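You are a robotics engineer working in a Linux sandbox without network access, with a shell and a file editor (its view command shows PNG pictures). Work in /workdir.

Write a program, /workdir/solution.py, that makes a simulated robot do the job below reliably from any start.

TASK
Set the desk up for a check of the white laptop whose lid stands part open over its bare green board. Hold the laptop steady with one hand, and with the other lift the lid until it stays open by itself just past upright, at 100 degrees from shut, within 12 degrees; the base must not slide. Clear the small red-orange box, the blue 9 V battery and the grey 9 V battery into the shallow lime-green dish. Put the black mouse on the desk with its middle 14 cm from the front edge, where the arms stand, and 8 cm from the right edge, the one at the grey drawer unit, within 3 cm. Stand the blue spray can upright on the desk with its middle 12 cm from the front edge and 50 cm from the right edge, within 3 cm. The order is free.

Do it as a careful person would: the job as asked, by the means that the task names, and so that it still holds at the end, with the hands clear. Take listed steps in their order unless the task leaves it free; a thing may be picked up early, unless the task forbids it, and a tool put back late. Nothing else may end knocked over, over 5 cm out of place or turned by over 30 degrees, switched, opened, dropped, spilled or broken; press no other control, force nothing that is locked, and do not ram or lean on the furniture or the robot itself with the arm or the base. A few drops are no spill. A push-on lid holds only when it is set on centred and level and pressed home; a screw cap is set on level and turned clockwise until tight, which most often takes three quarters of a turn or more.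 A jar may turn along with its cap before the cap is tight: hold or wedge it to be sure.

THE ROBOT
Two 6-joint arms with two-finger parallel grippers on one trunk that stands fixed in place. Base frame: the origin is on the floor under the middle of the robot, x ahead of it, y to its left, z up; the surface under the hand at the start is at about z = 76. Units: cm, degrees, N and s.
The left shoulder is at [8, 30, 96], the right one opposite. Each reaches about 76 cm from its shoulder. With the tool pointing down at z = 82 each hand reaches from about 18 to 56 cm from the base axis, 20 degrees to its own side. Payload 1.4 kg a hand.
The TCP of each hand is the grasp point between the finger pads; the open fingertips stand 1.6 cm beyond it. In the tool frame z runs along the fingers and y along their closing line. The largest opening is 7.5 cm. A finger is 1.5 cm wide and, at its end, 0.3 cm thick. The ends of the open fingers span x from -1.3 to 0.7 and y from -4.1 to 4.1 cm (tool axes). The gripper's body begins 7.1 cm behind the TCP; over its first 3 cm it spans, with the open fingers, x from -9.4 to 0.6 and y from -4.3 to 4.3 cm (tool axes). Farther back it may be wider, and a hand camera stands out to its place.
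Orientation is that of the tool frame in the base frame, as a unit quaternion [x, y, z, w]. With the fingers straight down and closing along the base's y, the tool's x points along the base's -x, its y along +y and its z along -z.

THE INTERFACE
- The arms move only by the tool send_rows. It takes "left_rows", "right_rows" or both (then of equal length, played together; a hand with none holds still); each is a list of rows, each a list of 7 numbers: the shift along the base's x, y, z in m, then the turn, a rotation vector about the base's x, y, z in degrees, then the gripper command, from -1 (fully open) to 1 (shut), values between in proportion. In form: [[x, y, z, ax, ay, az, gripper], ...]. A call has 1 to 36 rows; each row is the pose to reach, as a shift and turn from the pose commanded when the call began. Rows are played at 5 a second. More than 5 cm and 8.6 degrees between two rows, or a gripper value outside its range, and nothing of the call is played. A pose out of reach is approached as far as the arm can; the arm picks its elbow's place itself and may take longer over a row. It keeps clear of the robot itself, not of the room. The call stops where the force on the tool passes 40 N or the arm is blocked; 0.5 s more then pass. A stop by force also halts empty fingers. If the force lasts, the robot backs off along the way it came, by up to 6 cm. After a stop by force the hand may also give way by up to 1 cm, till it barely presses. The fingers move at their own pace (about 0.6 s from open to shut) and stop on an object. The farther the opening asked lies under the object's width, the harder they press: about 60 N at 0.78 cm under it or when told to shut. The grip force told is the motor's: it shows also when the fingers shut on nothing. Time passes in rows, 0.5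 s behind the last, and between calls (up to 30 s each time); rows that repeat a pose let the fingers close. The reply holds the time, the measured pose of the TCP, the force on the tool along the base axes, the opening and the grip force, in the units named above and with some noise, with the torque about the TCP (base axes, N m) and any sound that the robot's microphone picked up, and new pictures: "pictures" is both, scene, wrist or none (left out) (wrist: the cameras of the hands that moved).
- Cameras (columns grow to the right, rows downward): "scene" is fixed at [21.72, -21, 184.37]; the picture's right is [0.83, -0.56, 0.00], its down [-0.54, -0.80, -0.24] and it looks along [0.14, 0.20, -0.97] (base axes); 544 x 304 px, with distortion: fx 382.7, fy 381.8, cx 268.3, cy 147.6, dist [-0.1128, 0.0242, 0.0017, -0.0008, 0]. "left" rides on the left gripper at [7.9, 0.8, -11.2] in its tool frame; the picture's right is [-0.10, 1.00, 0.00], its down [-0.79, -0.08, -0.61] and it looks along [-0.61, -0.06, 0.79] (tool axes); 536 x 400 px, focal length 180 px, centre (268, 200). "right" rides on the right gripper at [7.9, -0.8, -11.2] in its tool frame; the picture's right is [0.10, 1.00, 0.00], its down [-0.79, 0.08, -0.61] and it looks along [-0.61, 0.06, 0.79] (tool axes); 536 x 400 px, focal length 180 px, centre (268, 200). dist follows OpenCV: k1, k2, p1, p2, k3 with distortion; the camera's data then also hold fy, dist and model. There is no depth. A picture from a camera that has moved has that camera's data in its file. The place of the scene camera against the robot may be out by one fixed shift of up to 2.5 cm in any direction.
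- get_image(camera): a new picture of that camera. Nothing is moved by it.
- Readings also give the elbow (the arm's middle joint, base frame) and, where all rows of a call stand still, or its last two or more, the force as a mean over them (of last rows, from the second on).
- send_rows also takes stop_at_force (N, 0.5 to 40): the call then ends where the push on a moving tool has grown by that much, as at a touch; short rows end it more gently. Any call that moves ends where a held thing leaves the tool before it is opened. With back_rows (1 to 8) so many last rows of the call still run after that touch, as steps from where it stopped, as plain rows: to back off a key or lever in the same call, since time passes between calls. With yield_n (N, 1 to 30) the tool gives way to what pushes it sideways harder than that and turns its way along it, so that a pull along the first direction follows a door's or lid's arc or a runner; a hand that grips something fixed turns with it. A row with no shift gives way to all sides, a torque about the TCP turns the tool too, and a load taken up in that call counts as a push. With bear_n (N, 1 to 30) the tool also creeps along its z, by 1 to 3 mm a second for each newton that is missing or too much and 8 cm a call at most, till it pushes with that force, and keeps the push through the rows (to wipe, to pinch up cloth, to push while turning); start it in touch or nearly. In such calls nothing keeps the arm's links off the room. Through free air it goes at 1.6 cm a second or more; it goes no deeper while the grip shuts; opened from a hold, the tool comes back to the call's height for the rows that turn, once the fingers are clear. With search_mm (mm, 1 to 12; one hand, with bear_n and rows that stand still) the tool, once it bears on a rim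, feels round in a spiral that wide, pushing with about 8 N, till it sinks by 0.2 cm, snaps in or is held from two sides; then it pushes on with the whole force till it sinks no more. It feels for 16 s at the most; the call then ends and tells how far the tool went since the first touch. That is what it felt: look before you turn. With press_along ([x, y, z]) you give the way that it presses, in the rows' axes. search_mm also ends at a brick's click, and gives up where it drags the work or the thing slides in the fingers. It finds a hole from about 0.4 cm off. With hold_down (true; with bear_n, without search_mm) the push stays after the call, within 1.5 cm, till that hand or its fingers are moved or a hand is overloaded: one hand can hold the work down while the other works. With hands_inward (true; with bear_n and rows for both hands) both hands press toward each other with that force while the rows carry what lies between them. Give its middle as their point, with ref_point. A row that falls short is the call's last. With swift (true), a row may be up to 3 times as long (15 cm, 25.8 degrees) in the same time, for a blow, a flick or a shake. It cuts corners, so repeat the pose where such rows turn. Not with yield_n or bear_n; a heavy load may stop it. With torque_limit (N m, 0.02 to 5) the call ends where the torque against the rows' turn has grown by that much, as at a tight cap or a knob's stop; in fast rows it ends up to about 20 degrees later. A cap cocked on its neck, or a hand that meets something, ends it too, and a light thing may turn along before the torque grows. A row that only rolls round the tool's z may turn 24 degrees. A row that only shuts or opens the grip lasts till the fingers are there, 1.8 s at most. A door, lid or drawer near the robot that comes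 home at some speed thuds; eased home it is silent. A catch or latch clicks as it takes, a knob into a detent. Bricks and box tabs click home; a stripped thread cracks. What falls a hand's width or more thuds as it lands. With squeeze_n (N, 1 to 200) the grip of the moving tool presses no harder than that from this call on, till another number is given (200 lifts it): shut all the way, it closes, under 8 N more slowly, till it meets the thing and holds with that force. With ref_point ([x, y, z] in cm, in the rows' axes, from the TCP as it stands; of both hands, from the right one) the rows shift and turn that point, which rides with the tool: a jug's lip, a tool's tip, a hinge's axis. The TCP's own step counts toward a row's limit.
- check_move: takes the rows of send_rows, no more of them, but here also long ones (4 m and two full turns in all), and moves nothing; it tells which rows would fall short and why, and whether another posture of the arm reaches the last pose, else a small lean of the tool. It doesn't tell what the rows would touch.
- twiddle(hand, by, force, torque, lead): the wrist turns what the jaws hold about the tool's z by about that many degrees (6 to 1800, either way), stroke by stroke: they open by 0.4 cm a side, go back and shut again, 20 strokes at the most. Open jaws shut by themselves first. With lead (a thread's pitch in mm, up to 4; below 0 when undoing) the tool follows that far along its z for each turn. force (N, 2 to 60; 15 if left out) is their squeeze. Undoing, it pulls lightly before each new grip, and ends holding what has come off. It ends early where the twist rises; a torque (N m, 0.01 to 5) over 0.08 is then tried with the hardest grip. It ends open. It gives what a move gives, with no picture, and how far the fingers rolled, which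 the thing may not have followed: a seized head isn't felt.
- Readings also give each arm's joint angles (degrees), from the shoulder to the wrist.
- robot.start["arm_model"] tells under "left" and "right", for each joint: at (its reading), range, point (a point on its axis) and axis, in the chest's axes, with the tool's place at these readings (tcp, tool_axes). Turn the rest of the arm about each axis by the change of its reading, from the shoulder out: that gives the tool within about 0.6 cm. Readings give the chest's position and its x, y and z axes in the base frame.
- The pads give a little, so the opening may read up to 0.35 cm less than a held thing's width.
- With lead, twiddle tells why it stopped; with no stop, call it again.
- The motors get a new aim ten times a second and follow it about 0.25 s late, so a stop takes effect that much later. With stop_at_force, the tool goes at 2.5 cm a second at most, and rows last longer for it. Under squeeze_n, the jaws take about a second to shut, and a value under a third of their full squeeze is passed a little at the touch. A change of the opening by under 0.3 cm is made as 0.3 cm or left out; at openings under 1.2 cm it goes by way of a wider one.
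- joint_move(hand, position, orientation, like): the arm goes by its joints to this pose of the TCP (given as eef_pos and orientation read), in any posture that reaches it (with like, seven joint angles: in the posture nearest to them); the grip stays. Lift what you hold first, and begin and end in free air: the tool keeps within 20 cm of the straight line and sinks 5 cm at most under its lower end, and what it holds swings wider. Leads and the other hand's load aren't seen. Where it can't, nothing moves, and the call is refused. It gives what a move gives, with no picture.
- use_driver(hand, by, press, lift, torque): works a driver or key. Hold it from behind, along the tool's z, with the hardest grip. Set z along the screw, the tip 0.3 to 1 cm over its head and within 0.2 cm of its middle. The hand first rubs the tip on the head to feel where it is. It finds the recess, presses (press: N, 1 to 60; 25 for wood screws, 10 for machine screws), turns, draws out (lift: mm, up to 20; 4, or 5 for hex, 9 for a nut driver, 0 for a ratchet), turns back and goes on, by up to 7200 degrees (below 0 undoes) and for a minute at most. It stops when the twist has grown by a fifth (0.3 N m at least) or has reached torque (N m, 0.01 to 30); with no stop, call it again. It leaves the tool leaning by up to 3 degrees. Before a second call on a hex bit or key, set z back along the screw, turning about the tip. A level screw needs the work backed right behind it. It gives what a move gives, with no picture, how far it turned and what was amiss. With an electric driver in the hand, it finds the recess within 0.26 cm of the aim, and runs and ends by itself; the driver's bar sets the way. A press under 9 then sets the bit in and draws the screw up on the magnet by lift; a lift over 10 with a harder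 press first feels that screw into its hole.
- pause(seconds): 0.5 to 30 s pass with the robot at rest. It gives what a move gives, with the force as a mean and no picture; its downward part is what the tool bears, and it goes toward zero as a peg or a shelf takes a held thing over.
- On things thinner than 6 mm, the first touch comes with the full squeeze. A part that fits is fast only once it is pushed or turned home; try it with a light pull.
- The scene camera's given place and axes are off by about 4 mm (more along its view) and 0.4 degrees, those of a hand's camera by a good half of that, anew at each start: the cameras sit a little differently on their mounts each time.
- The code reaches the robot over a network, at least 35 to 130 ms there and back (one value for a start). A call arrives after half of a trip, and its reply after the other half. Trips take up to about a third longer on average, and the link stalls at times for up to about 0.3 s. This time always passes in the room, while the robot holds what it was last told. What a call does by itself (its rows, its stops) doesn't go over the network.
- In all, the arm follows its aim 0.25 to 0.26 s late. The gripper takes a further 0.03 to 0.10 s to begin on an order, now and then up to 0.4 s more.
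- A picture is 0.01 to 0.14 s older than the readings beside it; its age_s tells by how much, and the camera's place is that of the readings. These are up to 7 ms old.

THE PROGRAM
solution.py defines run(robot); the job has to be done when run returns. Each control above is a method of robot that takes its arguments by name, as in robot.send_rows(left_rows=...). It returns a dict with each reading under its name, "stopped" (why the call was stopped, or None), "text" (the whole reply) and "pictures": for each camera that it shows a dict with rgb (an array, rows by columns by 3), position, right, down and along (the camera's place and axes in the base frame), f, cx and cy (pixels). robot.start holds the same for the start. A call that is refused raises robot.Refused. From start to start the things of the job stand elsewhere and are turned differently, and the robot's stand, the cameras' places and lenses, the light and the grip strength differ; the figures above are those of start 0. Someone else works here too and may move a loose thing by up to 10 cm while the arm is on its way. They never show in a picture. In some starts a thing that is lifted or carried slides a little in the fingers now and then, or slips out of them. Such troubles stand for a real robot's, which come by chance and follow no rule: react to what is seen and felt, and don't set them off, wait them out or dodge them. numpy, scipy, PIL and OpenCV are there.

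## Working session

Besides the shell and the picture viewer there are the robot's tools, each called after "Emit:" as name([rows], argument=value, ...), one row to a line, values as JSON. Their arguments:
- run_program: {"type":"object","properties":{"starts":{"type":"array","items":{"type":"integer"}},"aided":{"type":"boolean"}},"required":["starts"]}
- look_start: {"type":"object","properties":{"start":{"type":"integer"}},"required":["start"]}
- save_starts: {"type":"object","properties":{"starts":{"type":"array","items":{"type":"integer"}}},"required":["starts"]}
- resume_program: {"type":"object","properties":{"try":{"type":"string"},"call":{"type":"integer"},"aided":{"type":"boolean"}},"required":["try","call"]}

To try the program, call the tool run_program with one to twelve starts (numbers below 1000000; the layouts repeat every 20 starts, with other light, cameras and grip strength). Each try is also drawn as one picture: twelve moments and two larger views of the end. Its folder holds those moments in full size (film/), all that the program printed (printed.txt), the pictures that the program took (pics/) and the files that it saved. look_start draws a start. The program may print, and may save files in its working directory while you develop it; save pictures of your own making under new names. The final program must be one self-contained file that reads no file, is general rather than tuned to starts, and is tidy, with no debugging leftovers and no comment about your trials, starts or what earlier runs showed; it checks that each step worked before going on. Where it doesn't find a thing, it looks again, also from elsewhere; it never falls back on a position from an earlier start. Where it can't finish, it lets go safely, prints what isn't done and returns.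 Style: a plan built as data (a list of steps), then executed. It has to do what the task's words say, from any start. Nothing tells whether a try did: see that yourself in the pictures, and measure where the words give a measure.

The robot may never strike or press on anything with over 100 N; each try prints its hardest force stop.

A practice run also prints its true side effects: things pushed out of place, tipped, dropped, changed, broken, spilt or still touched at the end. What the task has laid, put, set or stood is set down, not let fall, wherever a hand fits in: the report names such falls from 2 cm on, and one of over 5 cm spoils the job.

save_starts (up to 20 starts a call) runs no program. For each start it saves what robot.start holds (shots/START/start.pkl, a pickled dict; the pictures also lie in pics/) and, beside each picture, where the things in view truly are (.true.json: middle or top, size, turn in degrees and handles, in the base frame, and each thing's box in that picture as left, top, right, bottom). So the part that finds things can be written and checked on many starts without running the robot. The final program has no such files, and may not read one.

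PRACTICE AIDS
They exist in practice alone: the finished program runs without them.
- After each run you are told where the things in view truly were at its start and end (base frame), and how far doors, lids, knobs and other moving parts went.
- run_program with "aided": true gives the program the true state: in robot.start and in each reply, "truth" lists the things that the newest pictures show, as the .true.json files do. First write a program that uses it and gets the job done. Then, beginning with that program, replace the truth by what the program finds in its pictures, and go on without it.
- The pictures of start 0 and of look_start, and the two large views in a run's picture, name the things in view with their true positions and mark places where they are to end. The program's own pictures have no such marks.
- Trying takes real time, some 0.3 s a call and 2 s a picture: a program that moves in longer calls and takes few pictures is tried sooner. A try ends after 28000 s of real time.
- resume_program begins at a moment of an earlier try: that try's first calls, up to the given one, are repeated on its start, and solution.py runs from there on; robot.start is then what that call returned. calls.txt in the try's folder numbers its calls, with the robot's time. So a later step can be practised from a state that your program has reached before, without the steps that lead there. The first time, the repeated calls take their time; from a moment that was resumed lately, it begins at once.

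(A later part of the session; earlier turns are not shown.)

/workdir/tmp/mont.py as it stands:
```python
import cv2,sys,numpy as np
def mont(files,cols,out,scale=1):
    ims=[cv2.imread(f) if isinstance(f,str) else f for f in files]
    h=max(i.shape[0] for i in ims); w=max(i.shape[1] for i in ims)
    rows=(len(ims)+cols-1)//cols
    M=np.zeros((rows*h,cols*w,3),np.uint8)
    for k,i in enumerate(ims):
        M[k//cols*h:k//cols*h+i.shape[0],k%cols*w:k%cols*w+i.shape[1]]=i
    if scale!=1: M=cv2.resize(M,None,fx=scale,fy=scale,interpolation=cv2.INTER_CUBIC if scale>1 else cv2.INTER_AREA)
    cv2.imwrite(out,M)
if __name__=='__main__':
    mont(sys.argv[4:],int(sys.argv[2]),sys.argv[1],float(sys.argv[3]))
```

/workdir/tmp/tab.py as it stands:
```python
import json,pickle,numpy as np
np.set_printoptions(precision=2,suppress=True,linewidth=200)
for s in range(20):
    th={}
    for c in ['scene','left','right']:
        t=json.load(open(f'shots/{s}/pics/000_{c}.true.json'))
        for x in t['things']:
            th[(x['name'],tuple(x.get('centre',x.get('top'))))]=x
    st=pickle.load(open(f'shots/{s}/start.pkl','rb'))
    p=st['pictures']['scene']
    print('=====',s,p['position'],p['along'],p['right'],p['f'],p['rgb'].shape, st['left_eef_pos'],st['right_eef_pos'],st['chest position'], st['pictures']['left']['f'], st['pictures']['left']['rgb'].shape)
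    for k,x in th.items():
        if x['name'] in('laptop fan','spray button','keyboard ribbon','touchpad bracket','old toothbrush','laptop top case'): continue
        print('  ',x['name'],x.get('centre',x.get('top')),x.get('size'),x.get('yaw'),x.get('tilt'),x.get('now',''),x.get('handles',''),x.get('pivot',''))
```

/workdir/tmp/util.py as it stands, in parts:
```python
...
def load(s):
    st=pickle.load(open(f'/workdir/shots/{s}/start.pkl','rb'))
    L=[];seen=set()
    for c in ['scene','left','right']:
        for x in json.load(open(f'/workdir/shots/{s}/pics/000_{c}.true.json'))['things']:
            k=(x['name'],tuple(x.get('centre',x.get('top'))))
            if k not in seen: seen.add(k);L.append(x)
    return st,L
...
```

Emit:
run_program(starts=[0], aided=true)

```text
start 0: the program ran to its end; ended at 80 s after 40 calls; force stops 0; side effects: none; picture: runs/005_start0/film.png
truly, at the start (base frame, cm): opened laptop middle [56.7, -14.3, 76.9], turned -100.0 degrees; laptop lid middle [61.1, -15.1, 85.7], turned to 55.0 degrees (shut 0.0, open 130.0); wireless mouse middle [23.6, -21.0, 77.5], turned -104.0 degrees; bare desk edge top [32.5, 36.0, 76.0], turned -90.0 degrees; small orange box middle [37.7, 11.1, 77.2], turned 172.0 degrees; green parts dish middle [27.3, -4.0, 76.9], turned 72.0 degrees; 9 V battery middle [46.3, 8.8, 78.4], turned -92.0 degrees; 9 V battery middle [42.0, -15.9, 78.4], turned -77.0 degrees; contact cleaner can middle [47.5, 21.3, 81.3], turned 63.0 degrees; spray button middle [47.4, 20.1, 87.7], slid to -0.0 (shut 0.0, open 0.2); touchpad bracket middle [59.8, 40.2, 76.2], turned -94.0 degrees; old toothbrush middle [61.0, 20.7, 77.3], turned 37.0 degrees; keyboard ribbon middle [66.8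, 26.5, 77.2], its own corners [[61.8, 27.8, 76.5], [61.8, 25.4, 76.9], [71.8, 25.1, 77.0], [72.0, 27.5, 77.0]], 100% lying open; laptop fan middle [54.9, -4.8, 77.2], turned to 0.0 degrees (shut 0.0, open 360.0); woven work mat middle [72.3, 25.0, 76.1], turned -92.0 degrees; laptop top case middle [73.3, 27.9, 76.8], turned -93.0 degrees
truly, at the end (base frame, cm): opened laptop middle [56.6, -14.1, 76.9], turned -100.0 degrees; laptop lid middle [67.8, -16.1, 87.0], turned to 100.8 degrees (shut 0.0, open 130.0); wireless mouse middle [23.6, -21.0, 77.5], turned -104.0 degrees; small orange box middle [37.7, 11.1, 77.2], turned 172.0 degrees; green parts dish middle [27.3, -4.0, 76.9], turned 72.0 degrees; 9 V battery middle [46.3, 8.8, 78.4], turned -92.0 degrees; 9 V battery middle [42.0, -15.9, 78.4], turned -77.0 degrees; contact cleaner can middle [47.5, 21.3, 81.3], turned 63.0 degrees; board screw middle [52.5, -14.3, 76.8], turned -100.0 degrees; laptop fan middle [54.8, -4.6, 77.2], turned to -0.0 degrees (shut 0.0, open 360.0); tape roll middle [78.8, -11.1, 82.8], turned to -0.0 degrees (shut 0.0, open 360.0); tape dispenser middle [77.6, -11.1, 81.0], turned -90.0 degrees; clear bit cover middle [81.0, -3.7, 82.9], turned -105.0 degrees; remote control box middle [86.0, -13.2, 84.6], turned -90.0 degrees; bit holder middle [81.1, -3.7, 78.3], turned -105.0 degrees; orange precision screwdriver middle [70.9, 7.4, 76.8], turned 99.0 degrees
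truly, parts that move: laptop lid turns from 0 (shut) to 130 (open) degrees: 55 at the start, 54.6 to 100.8 on the way, 100.8 at the end; spray button slides from 0 (shut) to 2 (open) mm: -0 at the start, -0 to -0 on the way, -0 at the end; laptop fan turns from 0 (shut) to 360 (open) degrees: 0 at the start, 0 to 0 on the way, -0 at the end; tape roll turns from 0 (shut) to 360 (open) degrees: -0 at the start, -0 to -0 on the way, -0 at the end
 1.9] w 0.0 None 54.6 [56.6, -14.2, 76.9] -100.0 [68.3, -2.1, 78.2]
push 56 right [ 54.01 -20.57  90.4   12.32  78.97   2.78] F [-5.8 -0.6  0.4] w 0.0 None 55.5 [56.6, -14.1, 76.9] -100.0 [68.3, -2.1, 78.2]
[ 54.36 -20.68  91.09  15.    80.     0.  ]
 left [ 48.8   -7.18  78.97  48.55   0.03 -27.73] F [ 3.  -3.4  2.4] w 0.0 None 55.5 [56.6, -14.1, 76.9] -100.0 [68.3, -2.1, 78.2]
push 60 right [ 54.7  -20.6   90.64  14.56  77.8    1.06] F [-4.7  1.8  0.2] w 0.0 None 57.5 [56.6, -14.1, 76.9] -100.0 [68.3, -2.1, 78.2]
[ 55.31 -20.85  91.69  15.    80.     0.  ]
 left [ 48.79  -7.17  78.97  48.55   0.03 -27.73] F [ 5.1 -3.7  2.2] w 0.0 None 57.5 [56.6, -14.1, 76.9] -100.0 [68.3, -2.1, 78.2]
push 70 right [ 57.8  -21.16  92.51  13.21  79.29   2.19] F [-6.8  1.  -1.6] w 0.0 None 70.4 [56.6, -14.1, 76.9] -100.0 [68.3, -2.0, 78.2]
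[ 57.85 -21.3   92.89  15.    80.     0.  ]
 left [ 48.78  -7.16  78.97  48.57   0.08 -27.63] F [ 3.4 -3.1  2.5] w 0.0 None 70.4 [56.6, -14.1, 76.9] -100.0 [68.3, -2.0, 78.2]
push 85 right [ 62.36 -22.21  94.45  14.38  80.89   0.28] F [-4.8 -0.5  0.7] w 0.0 None 87.5 [56.6, -14.1, 76.9] -100.0 [68.3, -2.0, 78.2]
[ 61.94 -22.02  93.81  15.    80.     0.  ]
 left [ 48.78  -7.16  78.97  48.57   0.08 -27.63] F [ 3.4 -3.9  1.9] w 0.0 None 87.5 [56.6, -14.1, 76.9] -100.0 [68.3, -2.0, 78.2]
push 95 right [ 64.9  -22.58  94.4   18.56  81.11  -3.84] F [-8.7  0.   0.6] w 0.0 None 96.2 [56.6, -14.1, 76.9] -100.0 [68.3, -2.0, 78.2]
[ 64.74 -22.51  93.81  15.    80.     0.  ]
 left [ 48.77  -7.15  78.97  48.57   0.08 -27.63] F [ 3.8 -3.4  3.3] w 0.0 None 96.2 [56.6, -14.1, 76.9] -100.0 [68.3, -2.0, 78.2]
push 100 right [ 66.24 -22.82  94.19  17.63  80.98  -2.74] F [-6.5  1.3  0.9] w 0.0 None 100.8 [56.6, -14.1, 76.9] -100.0 [68.3, -2.0, 78.2]
[ 66.12 -22.76  93.63  15.    80.     0.  ]
 left [ 48.76  -7.15  78.97  48.57   0.08 -27.63] F [ 3.5 -3.2  3.4] w 0.0 None 100.8 [56.6, -14.1, 76.9] -100.0 [68.3, -2.0, 78.2]
back right [ 61.89 -22.28  93.98  15.6   80.11  -1.08] F [ 3.3  0.8 -0.9] w 0.0 None 100.8 [56.6, -14.1, 76.9] -100.0 [68.3, -2.0, 78.2]
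released left [ 56.59 -14.05  88.76  49.03  -1.77 -50.27] F [-3.8  2.6  0.7] w 0.0 None 100.8 [56.6, -14.1, 76.9] -100.0 [68.3, -2.1, 78.2]
up left [ 56.51 -13.99  89.59  48.86  -1.89 -48.92] F [-1.4  1.2 -2.4] w 0.0 None 100.8 [56.6, -14.1, 76.9] -100.0 [68.3, -2.1, 78.2]
up left [ 56.51 -13.99  89.59  48.86  -1.89 -48.92] F [-1.4  1.2 -2.4] w 0.0 None 100.8 [56.6, -14.1, 76.9] -100.0 [68.3, -2.1, 78.2]
```

```bash
cd /workdir; cut -c1-170 runs/005_start0/printed.txt | head -24; ls runs/005_start0/pics/*.png
```

```text
park left [ 33.97  27.03 100.53 -49.47   7.26  -0.6 ] F [-2.1 -0.1 -4.2] w 7.5 None 55.0 [56.7, -14.3, 76.9] -100.0 [68.4, -2.2, 78.2]
park right [ 31.   -26.14 100.62  44.25   7.27   0.07] F [ 0.2  0.3 -0.9] w 7.5 None 55.0 [56.7, -14.3, 76.9] -100.0 [68.4, -2.2, 78.2]
hover left [ 44.06  -5.38  93.22  48.81   0.3  -28.26] F [-4.4  4.4 -1.3] w 0.0 None 55.0 [56.7, -14.3, 76.9] -100.0 [68.4, -2.2, 78.2]
near left [ 49.09  -8.03  80.85  49.6    0.23 -27.41] F [-4.8  3.8  0.3] w 0.0 None 55.0 [56.7, -14.3, 76.9] -100.0 [68.4, -2.2, 78.2]
touch left [ 49.67  -7.84  79.06  49.06  -0.01 -28.69] F [-1.4  0.3  2.9] w 0.0 None 55.0 [56.7, -14.3, 76.9] -100.0 [68.4, -2.2, 78.2]
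lead [ 0.    8.88  5.52 15.66  5.39 -2.68]
press 0 left [ 49.58  -7.76  78.86  48.81   0.04 -28.44] F [-4.3  2.8  7.6] w 0.0 None 55.0 [56.7, -14.3, 76.9] -100.0 [68.4, -2.2, 78.2]
[-3.15, 1.59, 7.99]
press 1 left [ 49.37  -7.66  78.62  48.69  -0.05 -27.85] F [-1.8  0.8 12.9] w 0.0 None 54.9 [56.7, -14.3, 76.9] -100.0 [68.4, -2.2, 78.2]
[-2.7, 1.46, 12.55]
press 2 left [ 49.78  -8.28  79.32  48.51  -0.65 -29.77] F [ 1.8 -1.8  1.9] w 0.0 stopped in row 4 (left hand): the arm was blocked (hand on something outside); the comma
[-2.38, 1.19, 18.39]
press 3 left [ 48.86  -7.22  78.98  48.57   0.09 -27.88] F [ 4.3 -4.5  1.9] w 0.0 None 54.8 [56.6, -14.2, 76.9] -100.0 [68.3, -2.1, 78.2]
[5.13, -4.22, 1.7]
 left [ 48.86  -7.22  78.98  48.57   0.09 -27.88] F [ 4.3 -4.5  1.9] w 0.0 None 54.8 [56.6, -14.2, 76.9] -100.0 [68.3, -2.1, 78.2]
ready right [ 51.95 -20.39  89.66  13.64  80.74   1.05] F [-3.5 -0.2  1.9] w 0.0 None 54.6 [56.6, -14.2, 76.9] -100.0 [68.3, -2.1, 78.2]
push 56 right [ 54.01 -20.57  90.4   12.32  78.97   2.78] F [-5.8 -0.6  0.4] w 0.0 None 55.5 [56.6, -14.1, 76.9] -100.0 [68.3, -2.1, 78.2]
[ 54.36 -20.68  91.09  15.    80.     0.  ]
 left [ 48.8   -7.18  78.97  48.55   0.03 -27.73] F [ 3.  -3.4  2.4] w 0.0 None 55.5 [56.6, -14.1, 76.9] -100.0 [68.3, -2.1, 78.2]
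push 60 right [ 54.7  -20.6   90.64  14.56  77.8    1.06] F [-4.7  1.8  0.2] w 0.0 None 57.5 [56.6, -14.1, 76.9] -100.0 [68.3, -2.1, 78.2]
[ 55.31 -20.85  91.69  15.    80.     0.  ]
 left [ 48.79  -7.17  78.97  48.55   0.03 -27.73] F [ 5.1 -3.7  2.2] w 0.0 None 57.5 [56.6, -14.1, 76.9] -100.0 [68.3, -2.1, 78.2]
push 70 right [ 57.8  -21.16  92.51  13.21  79.29   2.19] F [-6.8  1.  -1.6] w 0.0 None 70.4 [56.6, -14.1, 76.9] -100.0 [68.3, -2.0, 78.2]
[ 57.85 -21.3   92.89  15.    80.     0.  ]
runs/005_start0/pics/000_left.png
runs/005_start0/pics/000_right.png
runs/005_start0/pics/000_scene.png
runs/005_start0/pics/008_left.png
runs/005_start0/pics/010_left.png
runs/005_start0/pics/012_left.png
runs/005_start0/pics/018_left.png
runs/005_start0/pics/022_right.png
runs/005_start0/pics/025_right.png
runs/005_start0/pics/027_right.png
runs/005_start0/pics/029_right.png
runs/005_start0/pics/032_right.png
runs/005_start0/pics/034_right.png
runs/005_start0/pics/036_right.png
runs/005_start0/pics/039_right.png
runs/005_start0/pics/040_scene.png
runs/005_start0/pics/042_right.png
runs/005_start0/pics/044_left.png
runs/005_start0/pics/047_left.png
runs/005_start0/pics/050_scene.png
```

View /workdir/runs/005_start0/film.png

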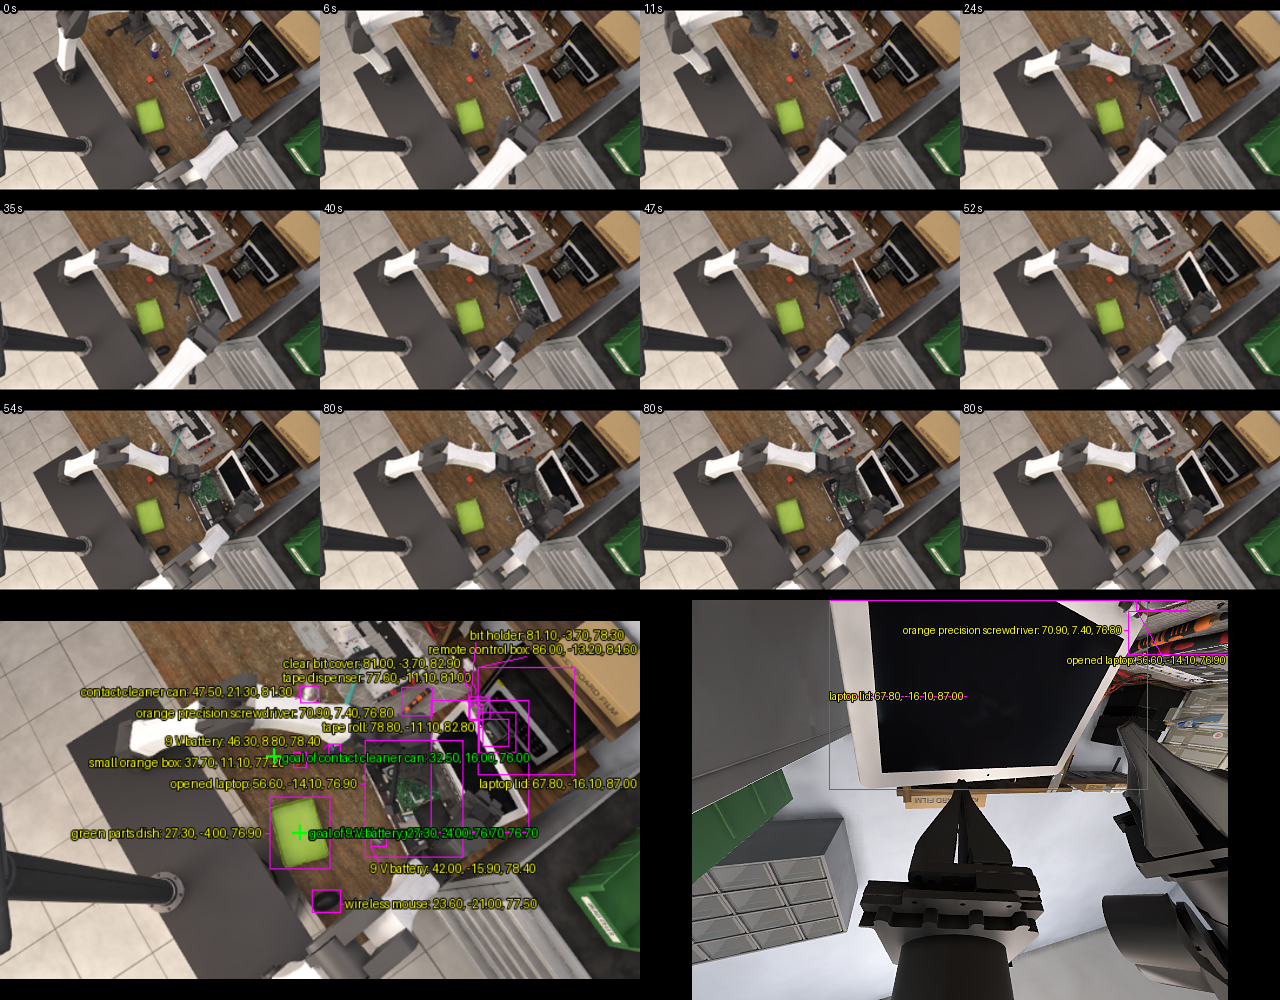

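```bash
cd /workdir; python3 - <<'E'
import pickle,numpy as np
np.set_printoptions(precision=2,suppress=True,linewidth=200)
L=pickle.load(open('runs/005_start0/log.pkl','rb'))
for n,kw,r in L[12:19]:
    if 'left_rows' in kw:
        print(np.array(kw['left_rows'])[-1]*[100,100,100,1,1,1,1]); print(r['text'][:900]); print()
E
python3 tmp/mont.py tmp/a.png 3 1 runs/005_start0/pics/{008_left,010_left,018_left,022_right,025_right,032_right}.png
```

```text
[-2.64  2.4  -2.83  5.59  5.25 -0.39  1.  ]
clock: 27.3
left_eef_pos: [49.78, -8.28, 79.72]
left_orientation: [-0.381, 0.884, -0.247, 0.112]
left_wrist_force: [1.8, -1.8, 1.9]
left_mean force: [-2.38, 1.19, 18.39]
left_ft_torque: [-0.11, -0.05, -0.07]
left_grip_width: 0.0
left_finger_force: 0.1
left_joint angles: [35.9, 54.1, 0.0, 76.0, 18.5, 86.7, 83.5]
left_elbow: [24.89, 16.29, 111.49]
right_eef_pos: [31.51, -25.73, 100.85]
right_orientation: [-0.354, 0.934, 0.029, 0.034]
right_wrist_force: [0.2, -0.4, 0.2]
right_mean force: [-0.67, -0.11, -1.53]
right_ft_torque: [0.0, -0.01, -0.02]
right_grip_width: 7.5
right_finger_force: 0.1
right_joint angles: [11.8, 2.7, 0.0, 94.7, 79.4, 86.0, -29.6]
right_elbow: [9.2, -29.3, 122.4]
left joints allow a turn about the tool's z of: [210.0, -30.0]
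chest position: [0.01, 0.01, 96.02]
chest axes: [[1.0, 0.0001, 0.0], [-0.0001, 1.0, 0.0], [0.0, 0.0, 1.0]]
stops so far: 1
stopped in row 4 (left h

[-2.79  2.51 -2.36  5.55  5.3  -0.57  1.  ]
clock: 28.8
left_eef_pos: [48.86, -7.22, 79.38]
left_orientation: [-0.382, 0.889, -0.23, 0.111]
left_wrist_force: [4.3, -4.5, 1.9]
left_mean force: [5.13, -4.22, 1.7]
left_ft_torque: [-0.05, -0.04, 0.01]
left_grip_width: 0.0
left_finger_force: 0.1
left_joint angles: [35.8, 52.5, 0.0, 78.9, 19.2, 87.4, 83.0]
left_elbow: [24.6, 16.61, 112.1]
right_eef_pos: [31.51, -25.73, 100.85]
right_orientation: [-0.354, 0.934, 0.03, 0.033]
right_wrist_force: [-0.3, 0.9, 0.0]
right_mean force: [0.04, 0.16, -0.2]
right_ft_torque: [-0.02, 0.02, -0.03]
right_grip_width: 7.5
right_finger_force: 0.1
right_joint angles: [11.8, 2.7, 0.0, 94.7, 79.4, 86.0, -29.6]
right_elbow: [9.2, -29.3, 122.4]
left joints allow a turn about the tool's z of: [200.0, -30.0]
chest position: [0.01, 0.01, 96.02]
chest axes: [[1.0, 0.0, 0.0], [0.0, 1.0, 0.0], [0.0, 0.0, 1.0]]
stops so far: 1
```

View /workdir/tmp/a.png

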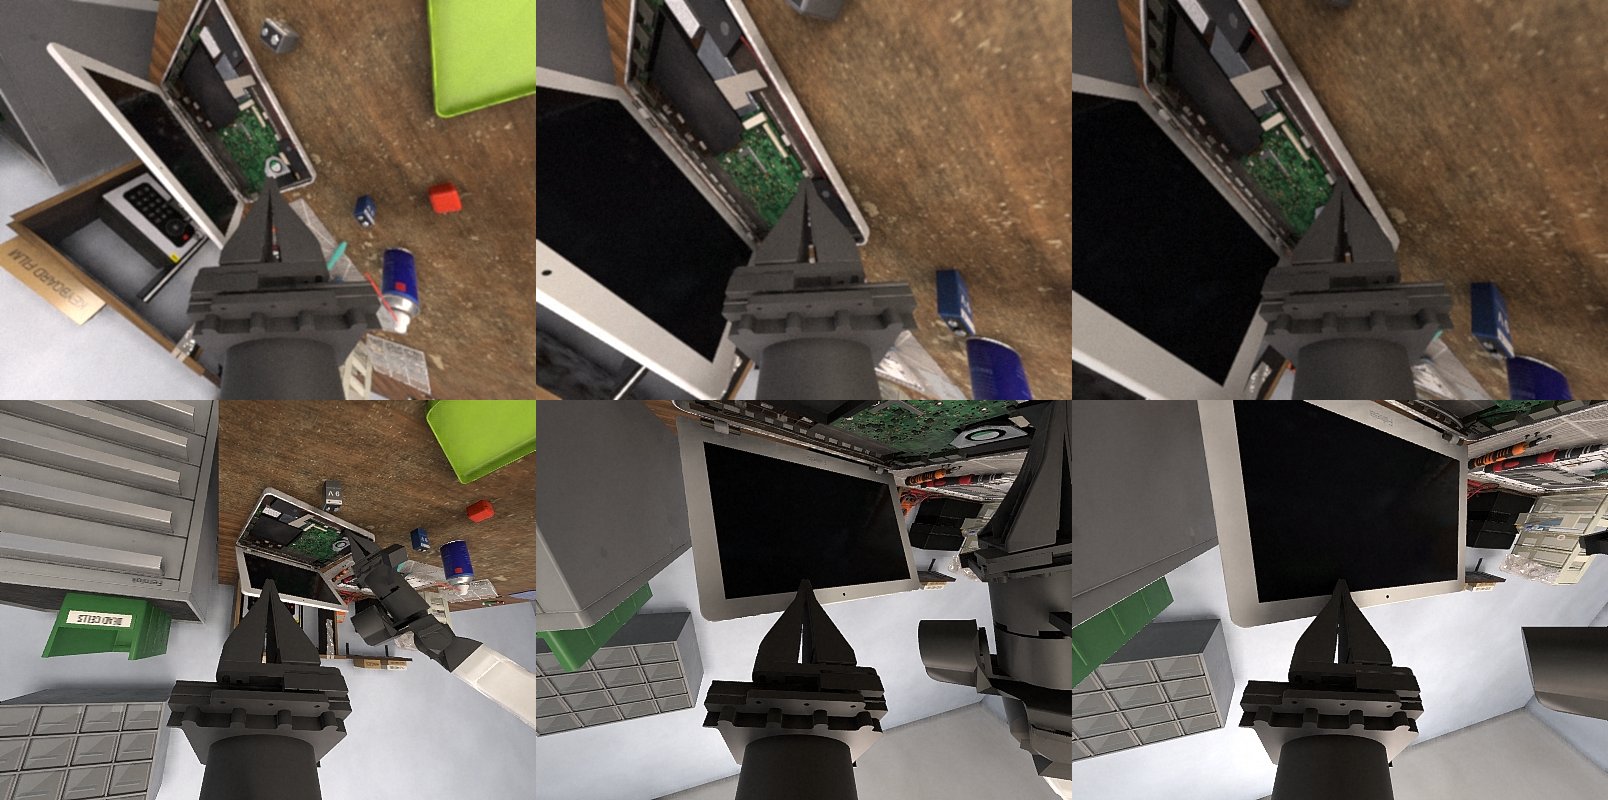

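```bash
cd /workdir; python3 - <<'E'
import pickle
L=pickle.load(open('runs/005_start0/log.pkl','rb'))
for n,kw,r in L:
    if r.get('stopped'): print(r['stopped'])
E
python3 tmp/mont.py tmp/a.png 3 1 shots/{0,1,2,3,4,5,6,7,8,9,10,11}/pics/000_scene.png; python3 tmp/mont.py tmp/b.png 3 1 shots/{12,13,14,15,16,17,18,19}/pics/000_scene.png; python3 tmp/tab.py
```

```text
stopped in row 4 (left hand): the arm was blocked (hand on something outside); the commanded pose is now the measured one
===== 0 [ 21.72 -21.   184.37] [ 0.14  0.2  -0.97] [ 0.83 -0.56  0.  ] 382.7 (304, 544, 3) [39.79, 30.1, 88.49] [39.7, -30.01, 88.41] [0.01, 0.01, 96.02] 179.7 (400, 536, 3)
   opened laptop [56.7, -14.3, 76.9] [27.9, 18.6, 1.8] -100.0 0   
   laptop lid [61.1, -15.1, 85.7] None None None 55.0 [[56.1, -14.1, 92.9]] [68.4, -2.2, 78.2]
   wireless mouse [23.6, -21.0, 77.5] [4.6, 7.0, 3.0] -104.0 0   
   bare desk edge [32.5, 36.0, 76.0] [132.0, 24.0] -90.0 None   
   small orange box [37.7, 11.1, 77.2] [2.4, 3.0, 2.4] 172.0 0   
   green parts dish [27.3, -4.0, 76.9] [15.0, 11.0, 1.8] 72.0 0   
   9 V battery [46.3, 8.8, 78.4] [2.6, 1.8, 4.8] -92.0 0   
   9 V battery [42.0, -15.9, 78.4] [2.6, 1.8, 4.8] -77.0 0   
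   contact cleaner can [47.5, 21.3, 81.3] [4.6, 4.6, 10.6] 63.0 0   
   woven work mat [72.3, 25.0, 76.1] [45.0, 31.1, 0.1] -92.0 0   
===== 1 [ 38.42  -4.45 184.29] [ 0.03  0.09 -1.  ] [ 0.94 -0.34  0.  ] 382.7 (304, 544, 3) [39.34, 30.32, 88.95] [39.92, -29.98, 88.48] [-0.01, 0.01, 95.99] 179.7 (400, 536, 3)
   opened laptop [61.7, -9.3, 76.9] [27.9, 18.6, 1.8] -100.0 0   
   laptop lid [66.1, -10.1, 85.7] None None None 55.0 [[61.1, -9.1, 92.9]] [73.4, 2.8, 78.2]
   wireless mouse [29.7, -18.9, 77.5] [4.6, 7.0, 3.0] -171.0 0   
   bare desk edge [37.5, 41.0, 76.0] [132.0, 24.0] -90.0 None   
   small orange box [36.6, 13.8, 77.2] [2.4, 3.0, 2.4] -135.0 0   
   green parts dish [34.8, 0.8, 76.9] [15.0, 11.0, 1.8] -104.0 0   
   9 V battery [59.3, 17.0, 78.4] [2.6, 1.8, 4.8] 99.0 0   
   9 V battery [47.0, -4.3, 78.4] [2.6, 1.8, 4.8] -114.0 0   
   contact cleaner can [52.8, 27.8, 81.3] [4.6, 4.6, 10.6] -30.0 0   
   woven work mat [77.3, 30.0, 76.1] [45.0, 31.1, 0.1] -92.0 0   
===== 2 [  4.3  -12.55 212.56] [ 0.27  0.13 -0.95] [ 0.44 -0.9   0.  ] 382.7 (304, 544, 3) [39.73, 30.11, 88.48] [39.65, -30.0, 88.45] [-0.02, -0.0, 96.01] 179.7 (400, 536, 3)
   opened laptop [61.7, -9.3, 76.9] [27.9, 18.6, 1.8] -100.0 0   
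   laptop lid [66.1, -10.1, 85.7] None None None 55.0 [[61.1, -9.1, 92.9]] [73.4, 2.8, 78.2]
   wireless mouse [30.6, -15.6, 77.5] [4.6, 7.0, 3.0] -48.0 0   
   bare desk edge [37.5, 41.0, 76.0] [132.0, 24.0] -90.0 None   
   small orange box [40.0, 29.1, 77.2] [2.4, 3.0, 2.4] -51.0 0   
   green parts dish [35.2, 4.3, 76.9] [15.0, 11.0, 1.8] -79.0 0   
   9 V battery [43.8, 22.9, 78.4] [2.6, 1.8, 4.8] 178.0 0   
   9 V battery [37.7, -14.3, 78.4] [2.6, 1.8, 4.8] 98.0 0   
   contact cleaner can [53.1, 22.9, 81.3] [4.6, 4.6, 10.6] -105.0 0   
   woven work mat [77.3, 30.0, 76.1] [45.0, 31.1, 0.1] -92.0 0   
===== 3 [ 25.47 -24.74 184.36] [ 0.06  0.26 -0.96] [ 0.97 -0.24  0.  ] 382.7 (304, 544, 3) [39.86, 30.08, 88.48] [30.73, -30.01, 88.3] [-0.0, -0.0, 95.99] 179.7 (400, 536, 3)
   opened laptop [51.7, -14.3, 76.9] [27.9, 18.6, 1.8] -100.0 0   
   laptop lid [56.1, -15.1, 85.7] None None None 55.0 [[51.1, -14.1, 92.9]] [63.4, -2.2, 78.2]
   wireless mouse [19.0, -11.7, 77.5] [4.6, 7.0, 3.0] -73.0 0   
   bare desk edge [27.5, 36.0, 76.0] [132.0, 24.0] -90.0 None   
   small orange box [35.2, 14.2, 77.2] [2.4, 3.0, 2.4] -50.0 0   
   green parts dish [22.5, 3.3, 76.9] [15.0, 11.0, 1.8] -168.0 0   
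   9 V battery [33.8, 4.5, 78.4] [2.6, 1.8, 4.8] 165.0 0   
   9 V battery [29.6, -6.6, 78.4] [2.6, 1.8, 4.8] 13.0 0   
   contact cleaner can [41.9, 22.0, 81.3] [4.6, 4.6, 10.6] 122.0 0   
   woven work mat [67.3, 25.0, 76.1] [45.0, 31.1, 0.1] -92.0 0   
===== 4 [ 16.9   -1.19 220.41] [ 0.15  0.01 -0.99] [ 0.06 -1.    0.  ] 382.7 (304, 544, 3) [39.68, 30.29, 88.53] [39.32, -29.98, 88.43] [0.01, 0.02, 95.99] 179.7 (400, 536, 3)
   opened laptop [56.7, -14.3, 76.9] [27.9, 18.6, 1.8] -100.0 0   
   laptop lid [61.1, -15.1, 85.7] None None None 55.0 [[56.1, -14.1, 92.9]] [68.4, -2.2, 78.2]
   wireless mouse [23.3, -20.9, 77.5] [4.6, 7.0, 3.0] -127.0 0   
   bare desk edge [32.5, 36.0, 76.0] [132.0, 24.0] -90.0 None   
   small orange box [30.3, 8.9, 77.2] [2.4, 3.0, 2.4] -32.0 0   
   green parts dish [33.7, -5.7, 76.9] [15.0, 11.0, 1.8] 8.0 0   
   9 V battery [47.1, 9.4, 78.4] [2.6, 1.8, 4.8] 44.0 0   
   9 V battery [39.6, -19.1, 78.4] [2.6, 1.8, 4.8] 97.0 0   
   contact cleaner can [47.8, 21.9, 81.3] [4.6, 4.6, 10.6] -8.0 0   
   woven work mat [72.3, 25.0, 76.1] [45.0, 31.1, 0.1] -92.0 0   
===== 5 [ 33.2    7.91 187.87] [-0.02 -0.09 -1.  ] [-0.97  0.24  0.  ] 382.7 (304, 544, 3) [39.72, 30.1, 88.41] [30.54, -29.97, 88.39] [-0.0, 0.02, 95.99] 179.7 (400, 536, 3)
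   opened laptop [51.7, -14.3, 76.9] [27.9, 18.6, 1.8] -100.0 0   
   laptop lid [56.1, -15.1, 85.7] None None None 55.0 [[51.1, -14.1, 92.9]] [63.4, -2.2, 78.2]
   wireless mouse [25.4, -18.5, 77.5] [4.6, 7.0, 3.0] 167.0 0   
   bare desk edge [27.5, 36.0, 76.0] [132.0, 24.0] -90.0 None   
   small orange box [33.4, -0.3, 77.2] [2.4, 3.0, 2.4] 42.0 0   
   green parts dish [21.4, -4.1, 76.9] [15.0, 11.0, 1.8] -68.0 0   
   9 V battery [35.3, 20.7, 78.4] [2.6, 1.8, 4.8] -161.0 0   
   9 V battery [32.9, -17.5, 78.4] [2.6, 1.8, 4.8] 149.0 0   
   contact cleaner can [43.0, 16.9, 81.3] [4.6, 4.6, 10.6] -104.0 0   
   woven work mat [67.3, 25.0, 76.1] [45.0, 31.1, 0.1] -92.0 0   
===== 6 [ 62.85  -9.82 181.36] [-0.19  0.15 -0.97] [0.62 0.78 0.  ] 278.9 (304, 544, 3) [39.78, 30.06, 88.47] [39.79, -30.35, 88.44] [0.0, 0.02, 95.98] 179.7 (400, 536, 3)
   opened laptop [61.7, -9.3, 76.9] [27.9, 18.6, 1.8] -100.0 0   
   laptop lid [66.1, -10.1, 85.7] None None None 55.0 [[61.1, -9.1, 92.9]] [73.4, 2.8, 78.2]
   wireless mouse [27.5, -10.3, 77.5] [4.6, 7.0, 3.0] -7.0 0   
   bare desk edge [37.5, 41.0, 76.0] [132.0, 24.0] -90.0 None   
   small orange box [46.3, 26.2, 77.2] [2.4, 3.0, 2.4] -177.0 0   
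   green parts dish [33.5, 6.4, 76.9] [15.0, 11.0, 1.8] -119.0 0   
   9 V battery [53.7, 11.3, 78.4] [2.6, 1.8, 4.8] 9.0 0   
   9 V battery [41.2, -9.6, 78.4] [2.6, 1.8, 4.8] -101.0 0   
   contact cleaner can [52.6, 27.7, 81.3] [4.6, 4.6, 10.6] 174.0 0   
   woven work mat [77.3, 30.0, 76.1] [45.0, 31.1, 0.1] -92.0 0   
===== 7 [ 16.34  -1.17 184.58] [ 0.16  0.01 -0.99] [ 0.05 -1.    0.  ] 347.4 (304, 544, 3) [39.86, 29.98, 88.59] [30.56, -29.77, 88.45] [0.01, 0.01, 95.98] 179.7 (400, 536, 3)
   opened laptop [51.7, -14.3, 76.9] [27.9, 18.6, 1.8] -100.0 0   
   laptop lid [56.1, -15.1, 85.7] None None None 55.0 [[51.1, -14.1, 92.9]] [63.4, -2.2, 78.2]
   wireless mouse [22.9, -20.9, 77.5] [4.6, 7.0, 3.0] -169.0 0   
   bare desk edge [27.5, 36.0, 76.0] [132.0, 24.0] -90.0 None   
   small orange box [35.1, 18.8, 77.2] [2.4, 3.0, 2.4] -12.0 0   
   green parts dish [27.6, -5.5, 76.9] [15.0, 11.0, 1.8] -164.0 0   
   9 V battery [34.5, 5.8, 78.4] [2.6, 1.8, 4.8] 111.0 0   
   9 V battery [36.4, -22.3, 78.4] [2.6, 1.8, 4.8] -5.0 0   
   contact cleaner can [44.6, 16.5, 81.3] [4.6, 4.6, 10.6] -155.0 0   
   woven work mat [67.3, 25.0, 76.1] [45.0, 31.1, 0.1] -92.0 0   
===== 8 [ 20.11  -8.42 182.97] [ 0.18  0.1  -0.98] [ 0.5  -0.87  0.  ] 382.7 (304, 544, 3) [39.84, 30.04, 88.55] [39.74, -30.0, 88.44] [0.0, 0.01, 96.0] 179.7 (400, 536, 3)
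   opened laptop [61.7, -9.3, 76.9] [27.9, 18.6, 1.8] -100.0 0   
   laptop lid [66.1, -10.1, 85.7] None None None 55.0 [[61.1, -9.1, 92.9]] [73.4, 2.8, 78.2]
   wireless mouse [29.6, -16.7, 77.5] [4.6, 7.0, 3.0] -47.0 0   
   bare desk edge [37.5, 41.0, 76.0] [132.0, 24.0] -90.0 None   
   small orange box [42.7, 8.7, 77.2] [2.4, 3.0, 2.4] -128.0 0   
   green parts dish [30.8, 4.1, 76.9] [15.0, 11.0, 1.8] 174.0 0   
   9 V battery [45.2, 16.1, 78.4] [2.6, 1.8, 4.8] 5.0 0   
   9 V battery [35.0, -6.4, 78.4] [2.6, 1.8, 4.8] 110.0 0   
   contact cleaner can [54.1, 26.6, 81.3] [4.6, 4.6, 10.6] -94.0 0   
   woven work mat [77.3, 30.0, 76.1] [45.0, 31.1, 0.1] -92.0 0   
===== 9 [ 59.38 -18.24 182.89] [-0.21  0.17 -0.96] [0.64 0.77 0.  ] 279.1 (304, 544, 3) [39.67, 30.33, 89.15] [39.57, -30.29, 88.45] [-0.01, 0.0, 96.0] 179.7 (400, 536, 3)
   opened laptop [56.7, -14.3, 76.9] [27.9, 18.6, 1.8] -100.0 0   
   laptop lid [61.1, -15.1, 85.7] None None None 55.0 [[56.1, -14.1, 92.9]] [68.4, -2.2, 78.2]
   wireless mouse [29.0, -17.0, 77.5] [4.6, 7.0, 3.0] -90.0 0   
   bare desk edge [32.5, 36.0, 76.0] [132.0, 24.0] -90.0 None   
   small orange box [43.0, 14.5, 77.2] [2.4, 3.0, 2.4] 102.0 0   
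   green parts dish [27.5, -6.4, 76.9] [15.0, 11.0, 1.8] 7.0 0   
   9 V battery [45.6, 4.1, 78.4] [2.6, 1.8, 4.8] -22.0 0   
   9 V battery [37.6, -19.8, 78.4] [2.6, 1.8, 4.8] -69.0 0   
   contact cleaner can [49.3, 23.7, 81.3] [4.6, 4.6, 10.6] -106.0 0   
   woven work mat [72.3, 25.0, 76.1] [45.0, 31.1, 0.1] -92.0 0   
===== 10 [ 49.85 -12.07 185.4 ] [-0.13  0.11 -0.99] [0.64 0.77 0.  ] 283.4 (304, 544, 3) [39.78, 30.01, 88.5] [39.72, -30.01, 88.46] [-0.01, 0.0, 95.99] 179.7 (400, 536, 3)
   opened laptop [56.7, -14.3, 76.9] [27.9, 18.6, 1.8] -100.0 0   
   laptop lid [61.1, -15.1, 85.7] None None None 55.0 [[56.1, -14.1, 92.9]] [68.4, -2.2, 78.2]
   wireless mouse [26.5, -23.1, 77.5] [4.6, 7.0, 3.0] 148.0 0   
   bare desk edge [32.5, 36.0, 76.0] [132.0, 24.0] -90.0 None   
   small orange box [30.3, 9.9, 77.2] [2.4, 3.0, 2.4] -124.0 0   
   green parts dish [29.6, -3.4, 76.9] [15.0, 11.0, 1.8] 51.0 0   
   9 V battery [42.4, 16.3, 78.4] [2.6, 1.8, 4.8] 65.0 0   
   9 V battery [40.3, -17.6, 78.4] [2.6, 1.8, 4.8] 27.0 0   
   contact cleaner can [48.1, 20.8, 81.3] [4.6, 4.6, 10.6] 19.0 0   
   woven work mat [72.3, 25.0, 76.1] [45.0, 31.1, 0.1] -92.0 0   
===== 11 [ 12.8   -8.68 178.98] [ 0.24  0.13 -0.96] [ 0.49 -0.87  0.  ] 382.7 (304, 544, 3) [39.96, 30.27, 88.55] [39.7, -30.05, 88.31] [-0.01, -0.0, 96.0] 179.7 (400, 536, 3)
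   opened laptop [56.7, -9.3, 76.9] [27.9, 18.6, 1.8] -100.0 0   
   laptop lid [61.1, -10.1, 85.7] None None None 55.0 [[56.1, -9.1, 92.9]] [68.4, 2.8, 78.2]
   wireless mouse [23.4, -19.5, 77.5] [4.6, 7.0, 3.0] -145.0 0   
   bare desk edge [32.5, 41.0, 76.0] [132.0, 24.0] -90.0 None   
   small orange box [44.1, 17.4, 77.2] [2.4, 3.0, 2.4] -162.0 0   
   green parts dish [34.3, 0.2, 76.9] [15.0, 11.0, 1.8] 76.0 0   
   9 V battery [35.8, 12.1, 78.4] [2.6, 1.8, 4.8] -83.0 0   
   9 V battery [35.6, -11.3, 78.4] [2.6, 1.8, 4.8] 43.0 0   
   contact cleaner can [48.5, 26.1, 81.3] [4.6, 4.6, 10.6] -11.0 0   
   woven work mat [72.3, 30.0, 76.1] [45.0, 31.1, 0.1] -92.0 0   
===== 12 [ 33.02  20.05 182.73] [ 0.08 -0.22 -0.97] [-0.94 -0.35  0.  ] 314.1 (304, 544, 3) [30.7, 29.95, 88.49] [39.82, -30.02, 88.45] [-0.0, -0.01, 96.02] 179.7 (400, 536, 3)
   opened laptop [56.7, -9.3, 76.9] [27.9, 18.6, 1.8] -100.0 0   
   laptop lid [61.1, -10.1, 85.7] None None None 55.0 [[56.1, -9.1, 92.9]] [68.4, 2.8, 78.2]
   wireless mouse [36.5, -13.8, 77.5] [4.6, 7.0, 3.0] 94.0 0   
   bare desk edge [32.5, 41.0, 76.0] [132.0, 24.0] -90.0 None   
   small orange box [39.7, 13.3, 77.2] [2.4, 3.0, 2.4] -107.0 0   
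   green parts dish [35.6, -0.4, 76.9] [15.0, 11.0, 1.8] 5.0 0   
   9 V battery [52.7, 15.9, 78.4] [2.6, 1.8, 4.8] 153.0 0   
   9 V battery [28.8, -21.1, 78.4] [2.6, 1.8, 4.8] -89.0 0   
   contact cleaner can [47.6, 24.6, 81.3] [4.6, 4.6, 10.6] -36.0 0   
   top grey unit drawer [69.4, -59.0, 85.4] None None None 0.0 [[53.3, -59.0, 89.2]] 
   dead cell bin [76.0, -49.0, 100.2] [15.0, 23.5, 12.5] -90.0 0  [[64.6, -49.0, 100.5]] 
===== 13 [ 32.19 -22.64 183.74] [ 0.05  0.23 -0.97] [ 0.98 -0.22  0.  ] 382.7 (304, 544, 3) [39.36, 30.25, 89.02] [39.85, -30.07, 88.46] [-0.01, 0.02, 96.01] 179.7 (400, 536, 3)
   opened laptop [56.7, -14.3, 76.9] [27.9, 18.6, 1.8] -100.0 0   
   laptop lid [61.1, -15.1, 85.7] None None None 55.0 [[56.1, -14.1, 92.9]] [68.4, -2.2, 78.2]
   wireless mouse [23.5, -18.5, 77.5] [4.6, 7.0, 3.0] 168.0 0   
   bare desk edge [32.5, 36.0, 76.0] [132.0, 24.0] -90.0 None   
   small orange box [30.9, 15.5, 77.2] [2.4, 3.0, 2.4] -104.0 0   
   green parts dish [33.2, 1.7, 76.9] [15.0, 11.0, 1.8] 125.0 0   
   9 V battery [45.6, 14.6, 78.4] [2.6, 1.8, 4.8] -55.0 0   
   9 V battery [38.2, -11.8, 78.4] [2.6, 1.8, 4.8] 56.0 0   
   contact cleaner can [47.3, 21.7, 81.3] [4.6, 4.6, 10.6] -162.0 0   
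   woven work mat [72.3, 25.0, 76.1] [45.0, 31.1, 0.1] -92.0 0   
===== 14 [ 23.11  10.35 182.85] [ 0.1  -0.05 -0.99] [-0.45 -0.9   0.  ] 295.8 (304, 544, 3) [39.7, 30.28, 88.5] [39.71, -29.99, 88.43] [0.0, -0.01, 96.0] 179.7 (400, 536, 3)
   opened laptop [51.7, -9.3, 76.9] [27.9, 18.6, 1.8] -100.0 0   
   laptop lid [56.1, -10.1, 85.7] None None None 55.0 [[51.1, -9.1, 92.9]] [63.4, 2.8, 78.2]
   wireless mouse [21.8, -10.1, 77.5] [4.6, 7.0, 3.0] -68.0 0   
   small orange box [33.4, 21.7, 77.2] [2.4, 3.0, 2.4] -37.0 0   
   green parts dish [25.8, 5.1, 76.9] [15.0, 11.0, 1.8] -22.0 0   
   9 V battery [39.2, 27.3, 78.4] [2.6, 1.8, 4.8] 106.0 0   
   9 V battery [29.1, -13.5, 78.4] [2.6, 1.8, 4.8] 98.0 0   
   contact cleaner can [43.3, 21.6, 81.3] [4.6, 4.6, 10.6] 21.0 0   
   woven work mat [67.3, 30.0, 76.1] [45.0, 31.1, 0.1] -92.0 0   
   red precision screwdriver [64.1, 17.9, 76.9] [1.5, 1.5, 15.6] 86.0 90   
===== 15 [ 19.74   0.6  184.93] [ 0.18 -0.   -0.98] [-0.01 -1.    0.  ] 336.9 (304, 544, 3) [39.78, 30.28, 88.54] [39.87, -29.95, 88.41] [-0.01, 0.0, 96.0] 179.7 (400, 536, 3)
   opened laptop [56.7, -14.3, 76.9] [27.9, 18.6, 1.8] -100.0 0   
   laptop lid [61.1, -15.1, 85.7] None None None 55.0 [[56.1, -14.1, 92.9]] [68.4, -2.2, 78.2]
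   wireless mouse [23.6, -10.1, 77.5] [4.6, 7.0, 3.0] 9.0 0   
   bare desk edge [32.5, 36.0, 76.0] [132.0, 24.0] -90.0 None   
   small orange box [42.4, 12.3, 77.2] [2.4, 3.0, 2.4] 53.0 0   
   green parts dish [31.4, 0.7, 76.9] [15.0, 11.0, 1.8] 178.0 0   
   9 V battery [50.1, 4.6, 78.4] [2.6, 1.8, 4.8] 39.0 0   
   9 V battery [41.5, -16.2, 78.4] [2.6, 1.8, 4.8] -32.0 0   
   contact cleaner can [49.1, 17.7, 81.3] [4.6, 4.6, 10.6] 63.0 0   
   woven work mat [72.3, 25.0, 76.1] [45.0, 31.1, 0.1] -92.0 0   
===== 16 [ 21.28   1.19 184.56] [ 0.16 -0.01 -0.99] [-0.06 -1.    0.  ] 331.3 (304, 544, 3) [39.8, 30.12, 88.55] [39.95, -30.06, 88.5] [-0.02, 0.01, 96.0] 179.7 (400, 536, 3)
   opened laptop [56.7, -14.3, 76.9] [27.9, 18.6, 1.8] -100.0 0   
   laptop lid [61.1, -15.1, 85.7] None None None 55.0 [[56.1, -14.1, 92.9]] [68.4, -2.2, 78.2]
   wireless mouse [24.7, -25.7, 77.5] [4.6, 7.0, 3.0] 57.0 0   
   bare desk edge [32.5, 36.0, 76.0] [132.0, 24.0] -90.0 None   
   small orange box [36.7, 20.7, 77.2] [2.4, 3.0, 2.4] 45.0 0   
   green parts dish [33.6, -3.6, 76.9] [15.0, 11.0, 1.8] 142.0 0   
   9 V battery [44.2, 9.7, 78.4] [2.6, 1.8, 4.8] 158.0 0   
   9 V battery [42.3, -25.4, 78.4] [2.6, 1.8, 4.8] 83.0 0   
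   contact cleaner can [47.9, 22.5, 81.3] [4.6, 4.6, 10.6] 22.0 0   
   woven work mat [72.3, 25.0, 76.1] [45.0, 31.1, 0.1] -92.0 0   
===== 17 [ 26.43 -14.73 186.14] [ 0.13  0.14 -0.98] [ 0.72 -0.69  0.  ] 382.7 (304, 544, 3) [39.77, 29.9, 88.57] [39.79, -30.0, 88.44] [-0.01, 0.01, 95.99] 179.7 (400, 536, 3)
   opened laptop [56.7, -9.3, 76.9] [27.9, 18.6, 1.8] -100.0 0   
   laptop lid [61.1, -10.1, 85.7] None None None 55.0 [[56.1, -9.1, 92.9]] [68.4, 2.8, 78.2]
   wireless mouse [36.0, -13.7, 77.5] [4.6, 7.0, 3.0] -39.0 0   
   bare desk edge [32.5, 41.0, 76.0] [132.0, 24.0] -90.0 None   
   small orange box [37.0, 21.4, 77.2] [2.4, 3.0, 2.4] -37.0 0   
   green parts dish [25.4, 1.0, 76.9] [15.0, 11.0, 1.8] 84.0 0   
   9 V battery [51.2, 13.4, 78.4] [2.6, 1.8, 4.8] -59.0 0   
   9 V battery [42.3, -10.8, 78.4] [2.6, 1.8, 4.8] -86.0 0   
   contact cleaner can [48.9, 24.1, 81.3] [4.6, 4.6, 10.6] -6.0 0   
   woven work mat [72.3, 30.0, 76.1] [45.0, 31.1, 0.1] -92.0 0   
===== 18 [ 18.77   0.33 186.08] [ 0.16 -0.   -0.99] [-0. -1.  0.] 325.0 (304, 544, 3) [39.69, 30.28, 88.52] [39.77, -29.96, 88.43] [0.01, 0.0, 96.0] 179.7 (400, 536, 3)
   opened laptop [56.7, -14.3, 76.9] [27.9, 18.6, 1.8] -100.0 0   
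   laptop lid [61.1, -15.1, 85.7] None None None 55.0 [[56.1, -14.1, 92.9]] [68.4, -2.2, 78.2]
   wireless mouse [29.3, -15.9, 77.5] [4.6, 7.0, 3.0] 133.0 0   
   bare desk edge [32.5, 36.0, 76.0] [132.0, 24.0] -90.0 None   
   small orange box [28.2, 11.2, 77.2] [2.4, 3.0, 2.4] 34.0 0   
   green parts dish [33.6, -3.7, 76.9] [15.0, 11.0, 1.8] -9.0 0   
   9 V battery [43.5, 14.9, 78.4] [2.6, 1.8, 4.8] -42.0 0   
   9 V battery [25.1, -23.1, 78.4] [2.6, 1.8, 4.8] -60.0 0   
   contact cleaner can [46.8, 22.3, 81.3] [4.6, 4.6, 10.6] 145.0 0   
   woven work mat [72.3, 25.0, 76.1] [45.0, 31.1, 0.1] -92.0 0   
===== 19 [ 17.45   5.74 183.33] [ 0.19 -0.04 -0.98] [-0.23 -0.97  0.  ] 310.2 (304, 544, 3) [39.85, 30.0, 88.49] [39.74, -29.96, 88.44] [-0.0, -0.01, 96.01] 179.7 (400, 536, 3)
   opened laptop [56.7, -9.3, 76.9] [27.9, 18.6, 1.8] -100.0 0   
   laptop lid [61.1, -10.1, 85.7] None None None 55.0 [[56.1, -9.1, 92.9]] [68.4, 2.8, 78.2]
   wireless mouse [23.5, -21.4, 77.5] [4.6, 7.0, 3.0] -135.0 0   
   bare desk edge [32.5, 41.0, 76.0] [132.0, 24.0] -90.0 None   
   small orange box [43.4, 28.8, 77.2] [2.4, 3.0, 2.4] 160.0 0   
   green parts dish [27.0, 4.7, 76.9] [15.0, 11.0, 1.8] 171.0 0   
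   9 V battery [45.5, 14.2, 78.4] [2.6, 1.8, 4.8] 91.0 0   
   9 V battery [27.4, -6.9, 78.4] [2.6, 1.8, 4.8] -172.0 0   
   contact cleaner can [49.0, 25.6, 81.3] [4.6, 4.6, 10.6] -11.0 0   
   woven work mat [72.3, 30.0, 76.1] [45.0, 31.1, 0.1] -92.0 0   
```

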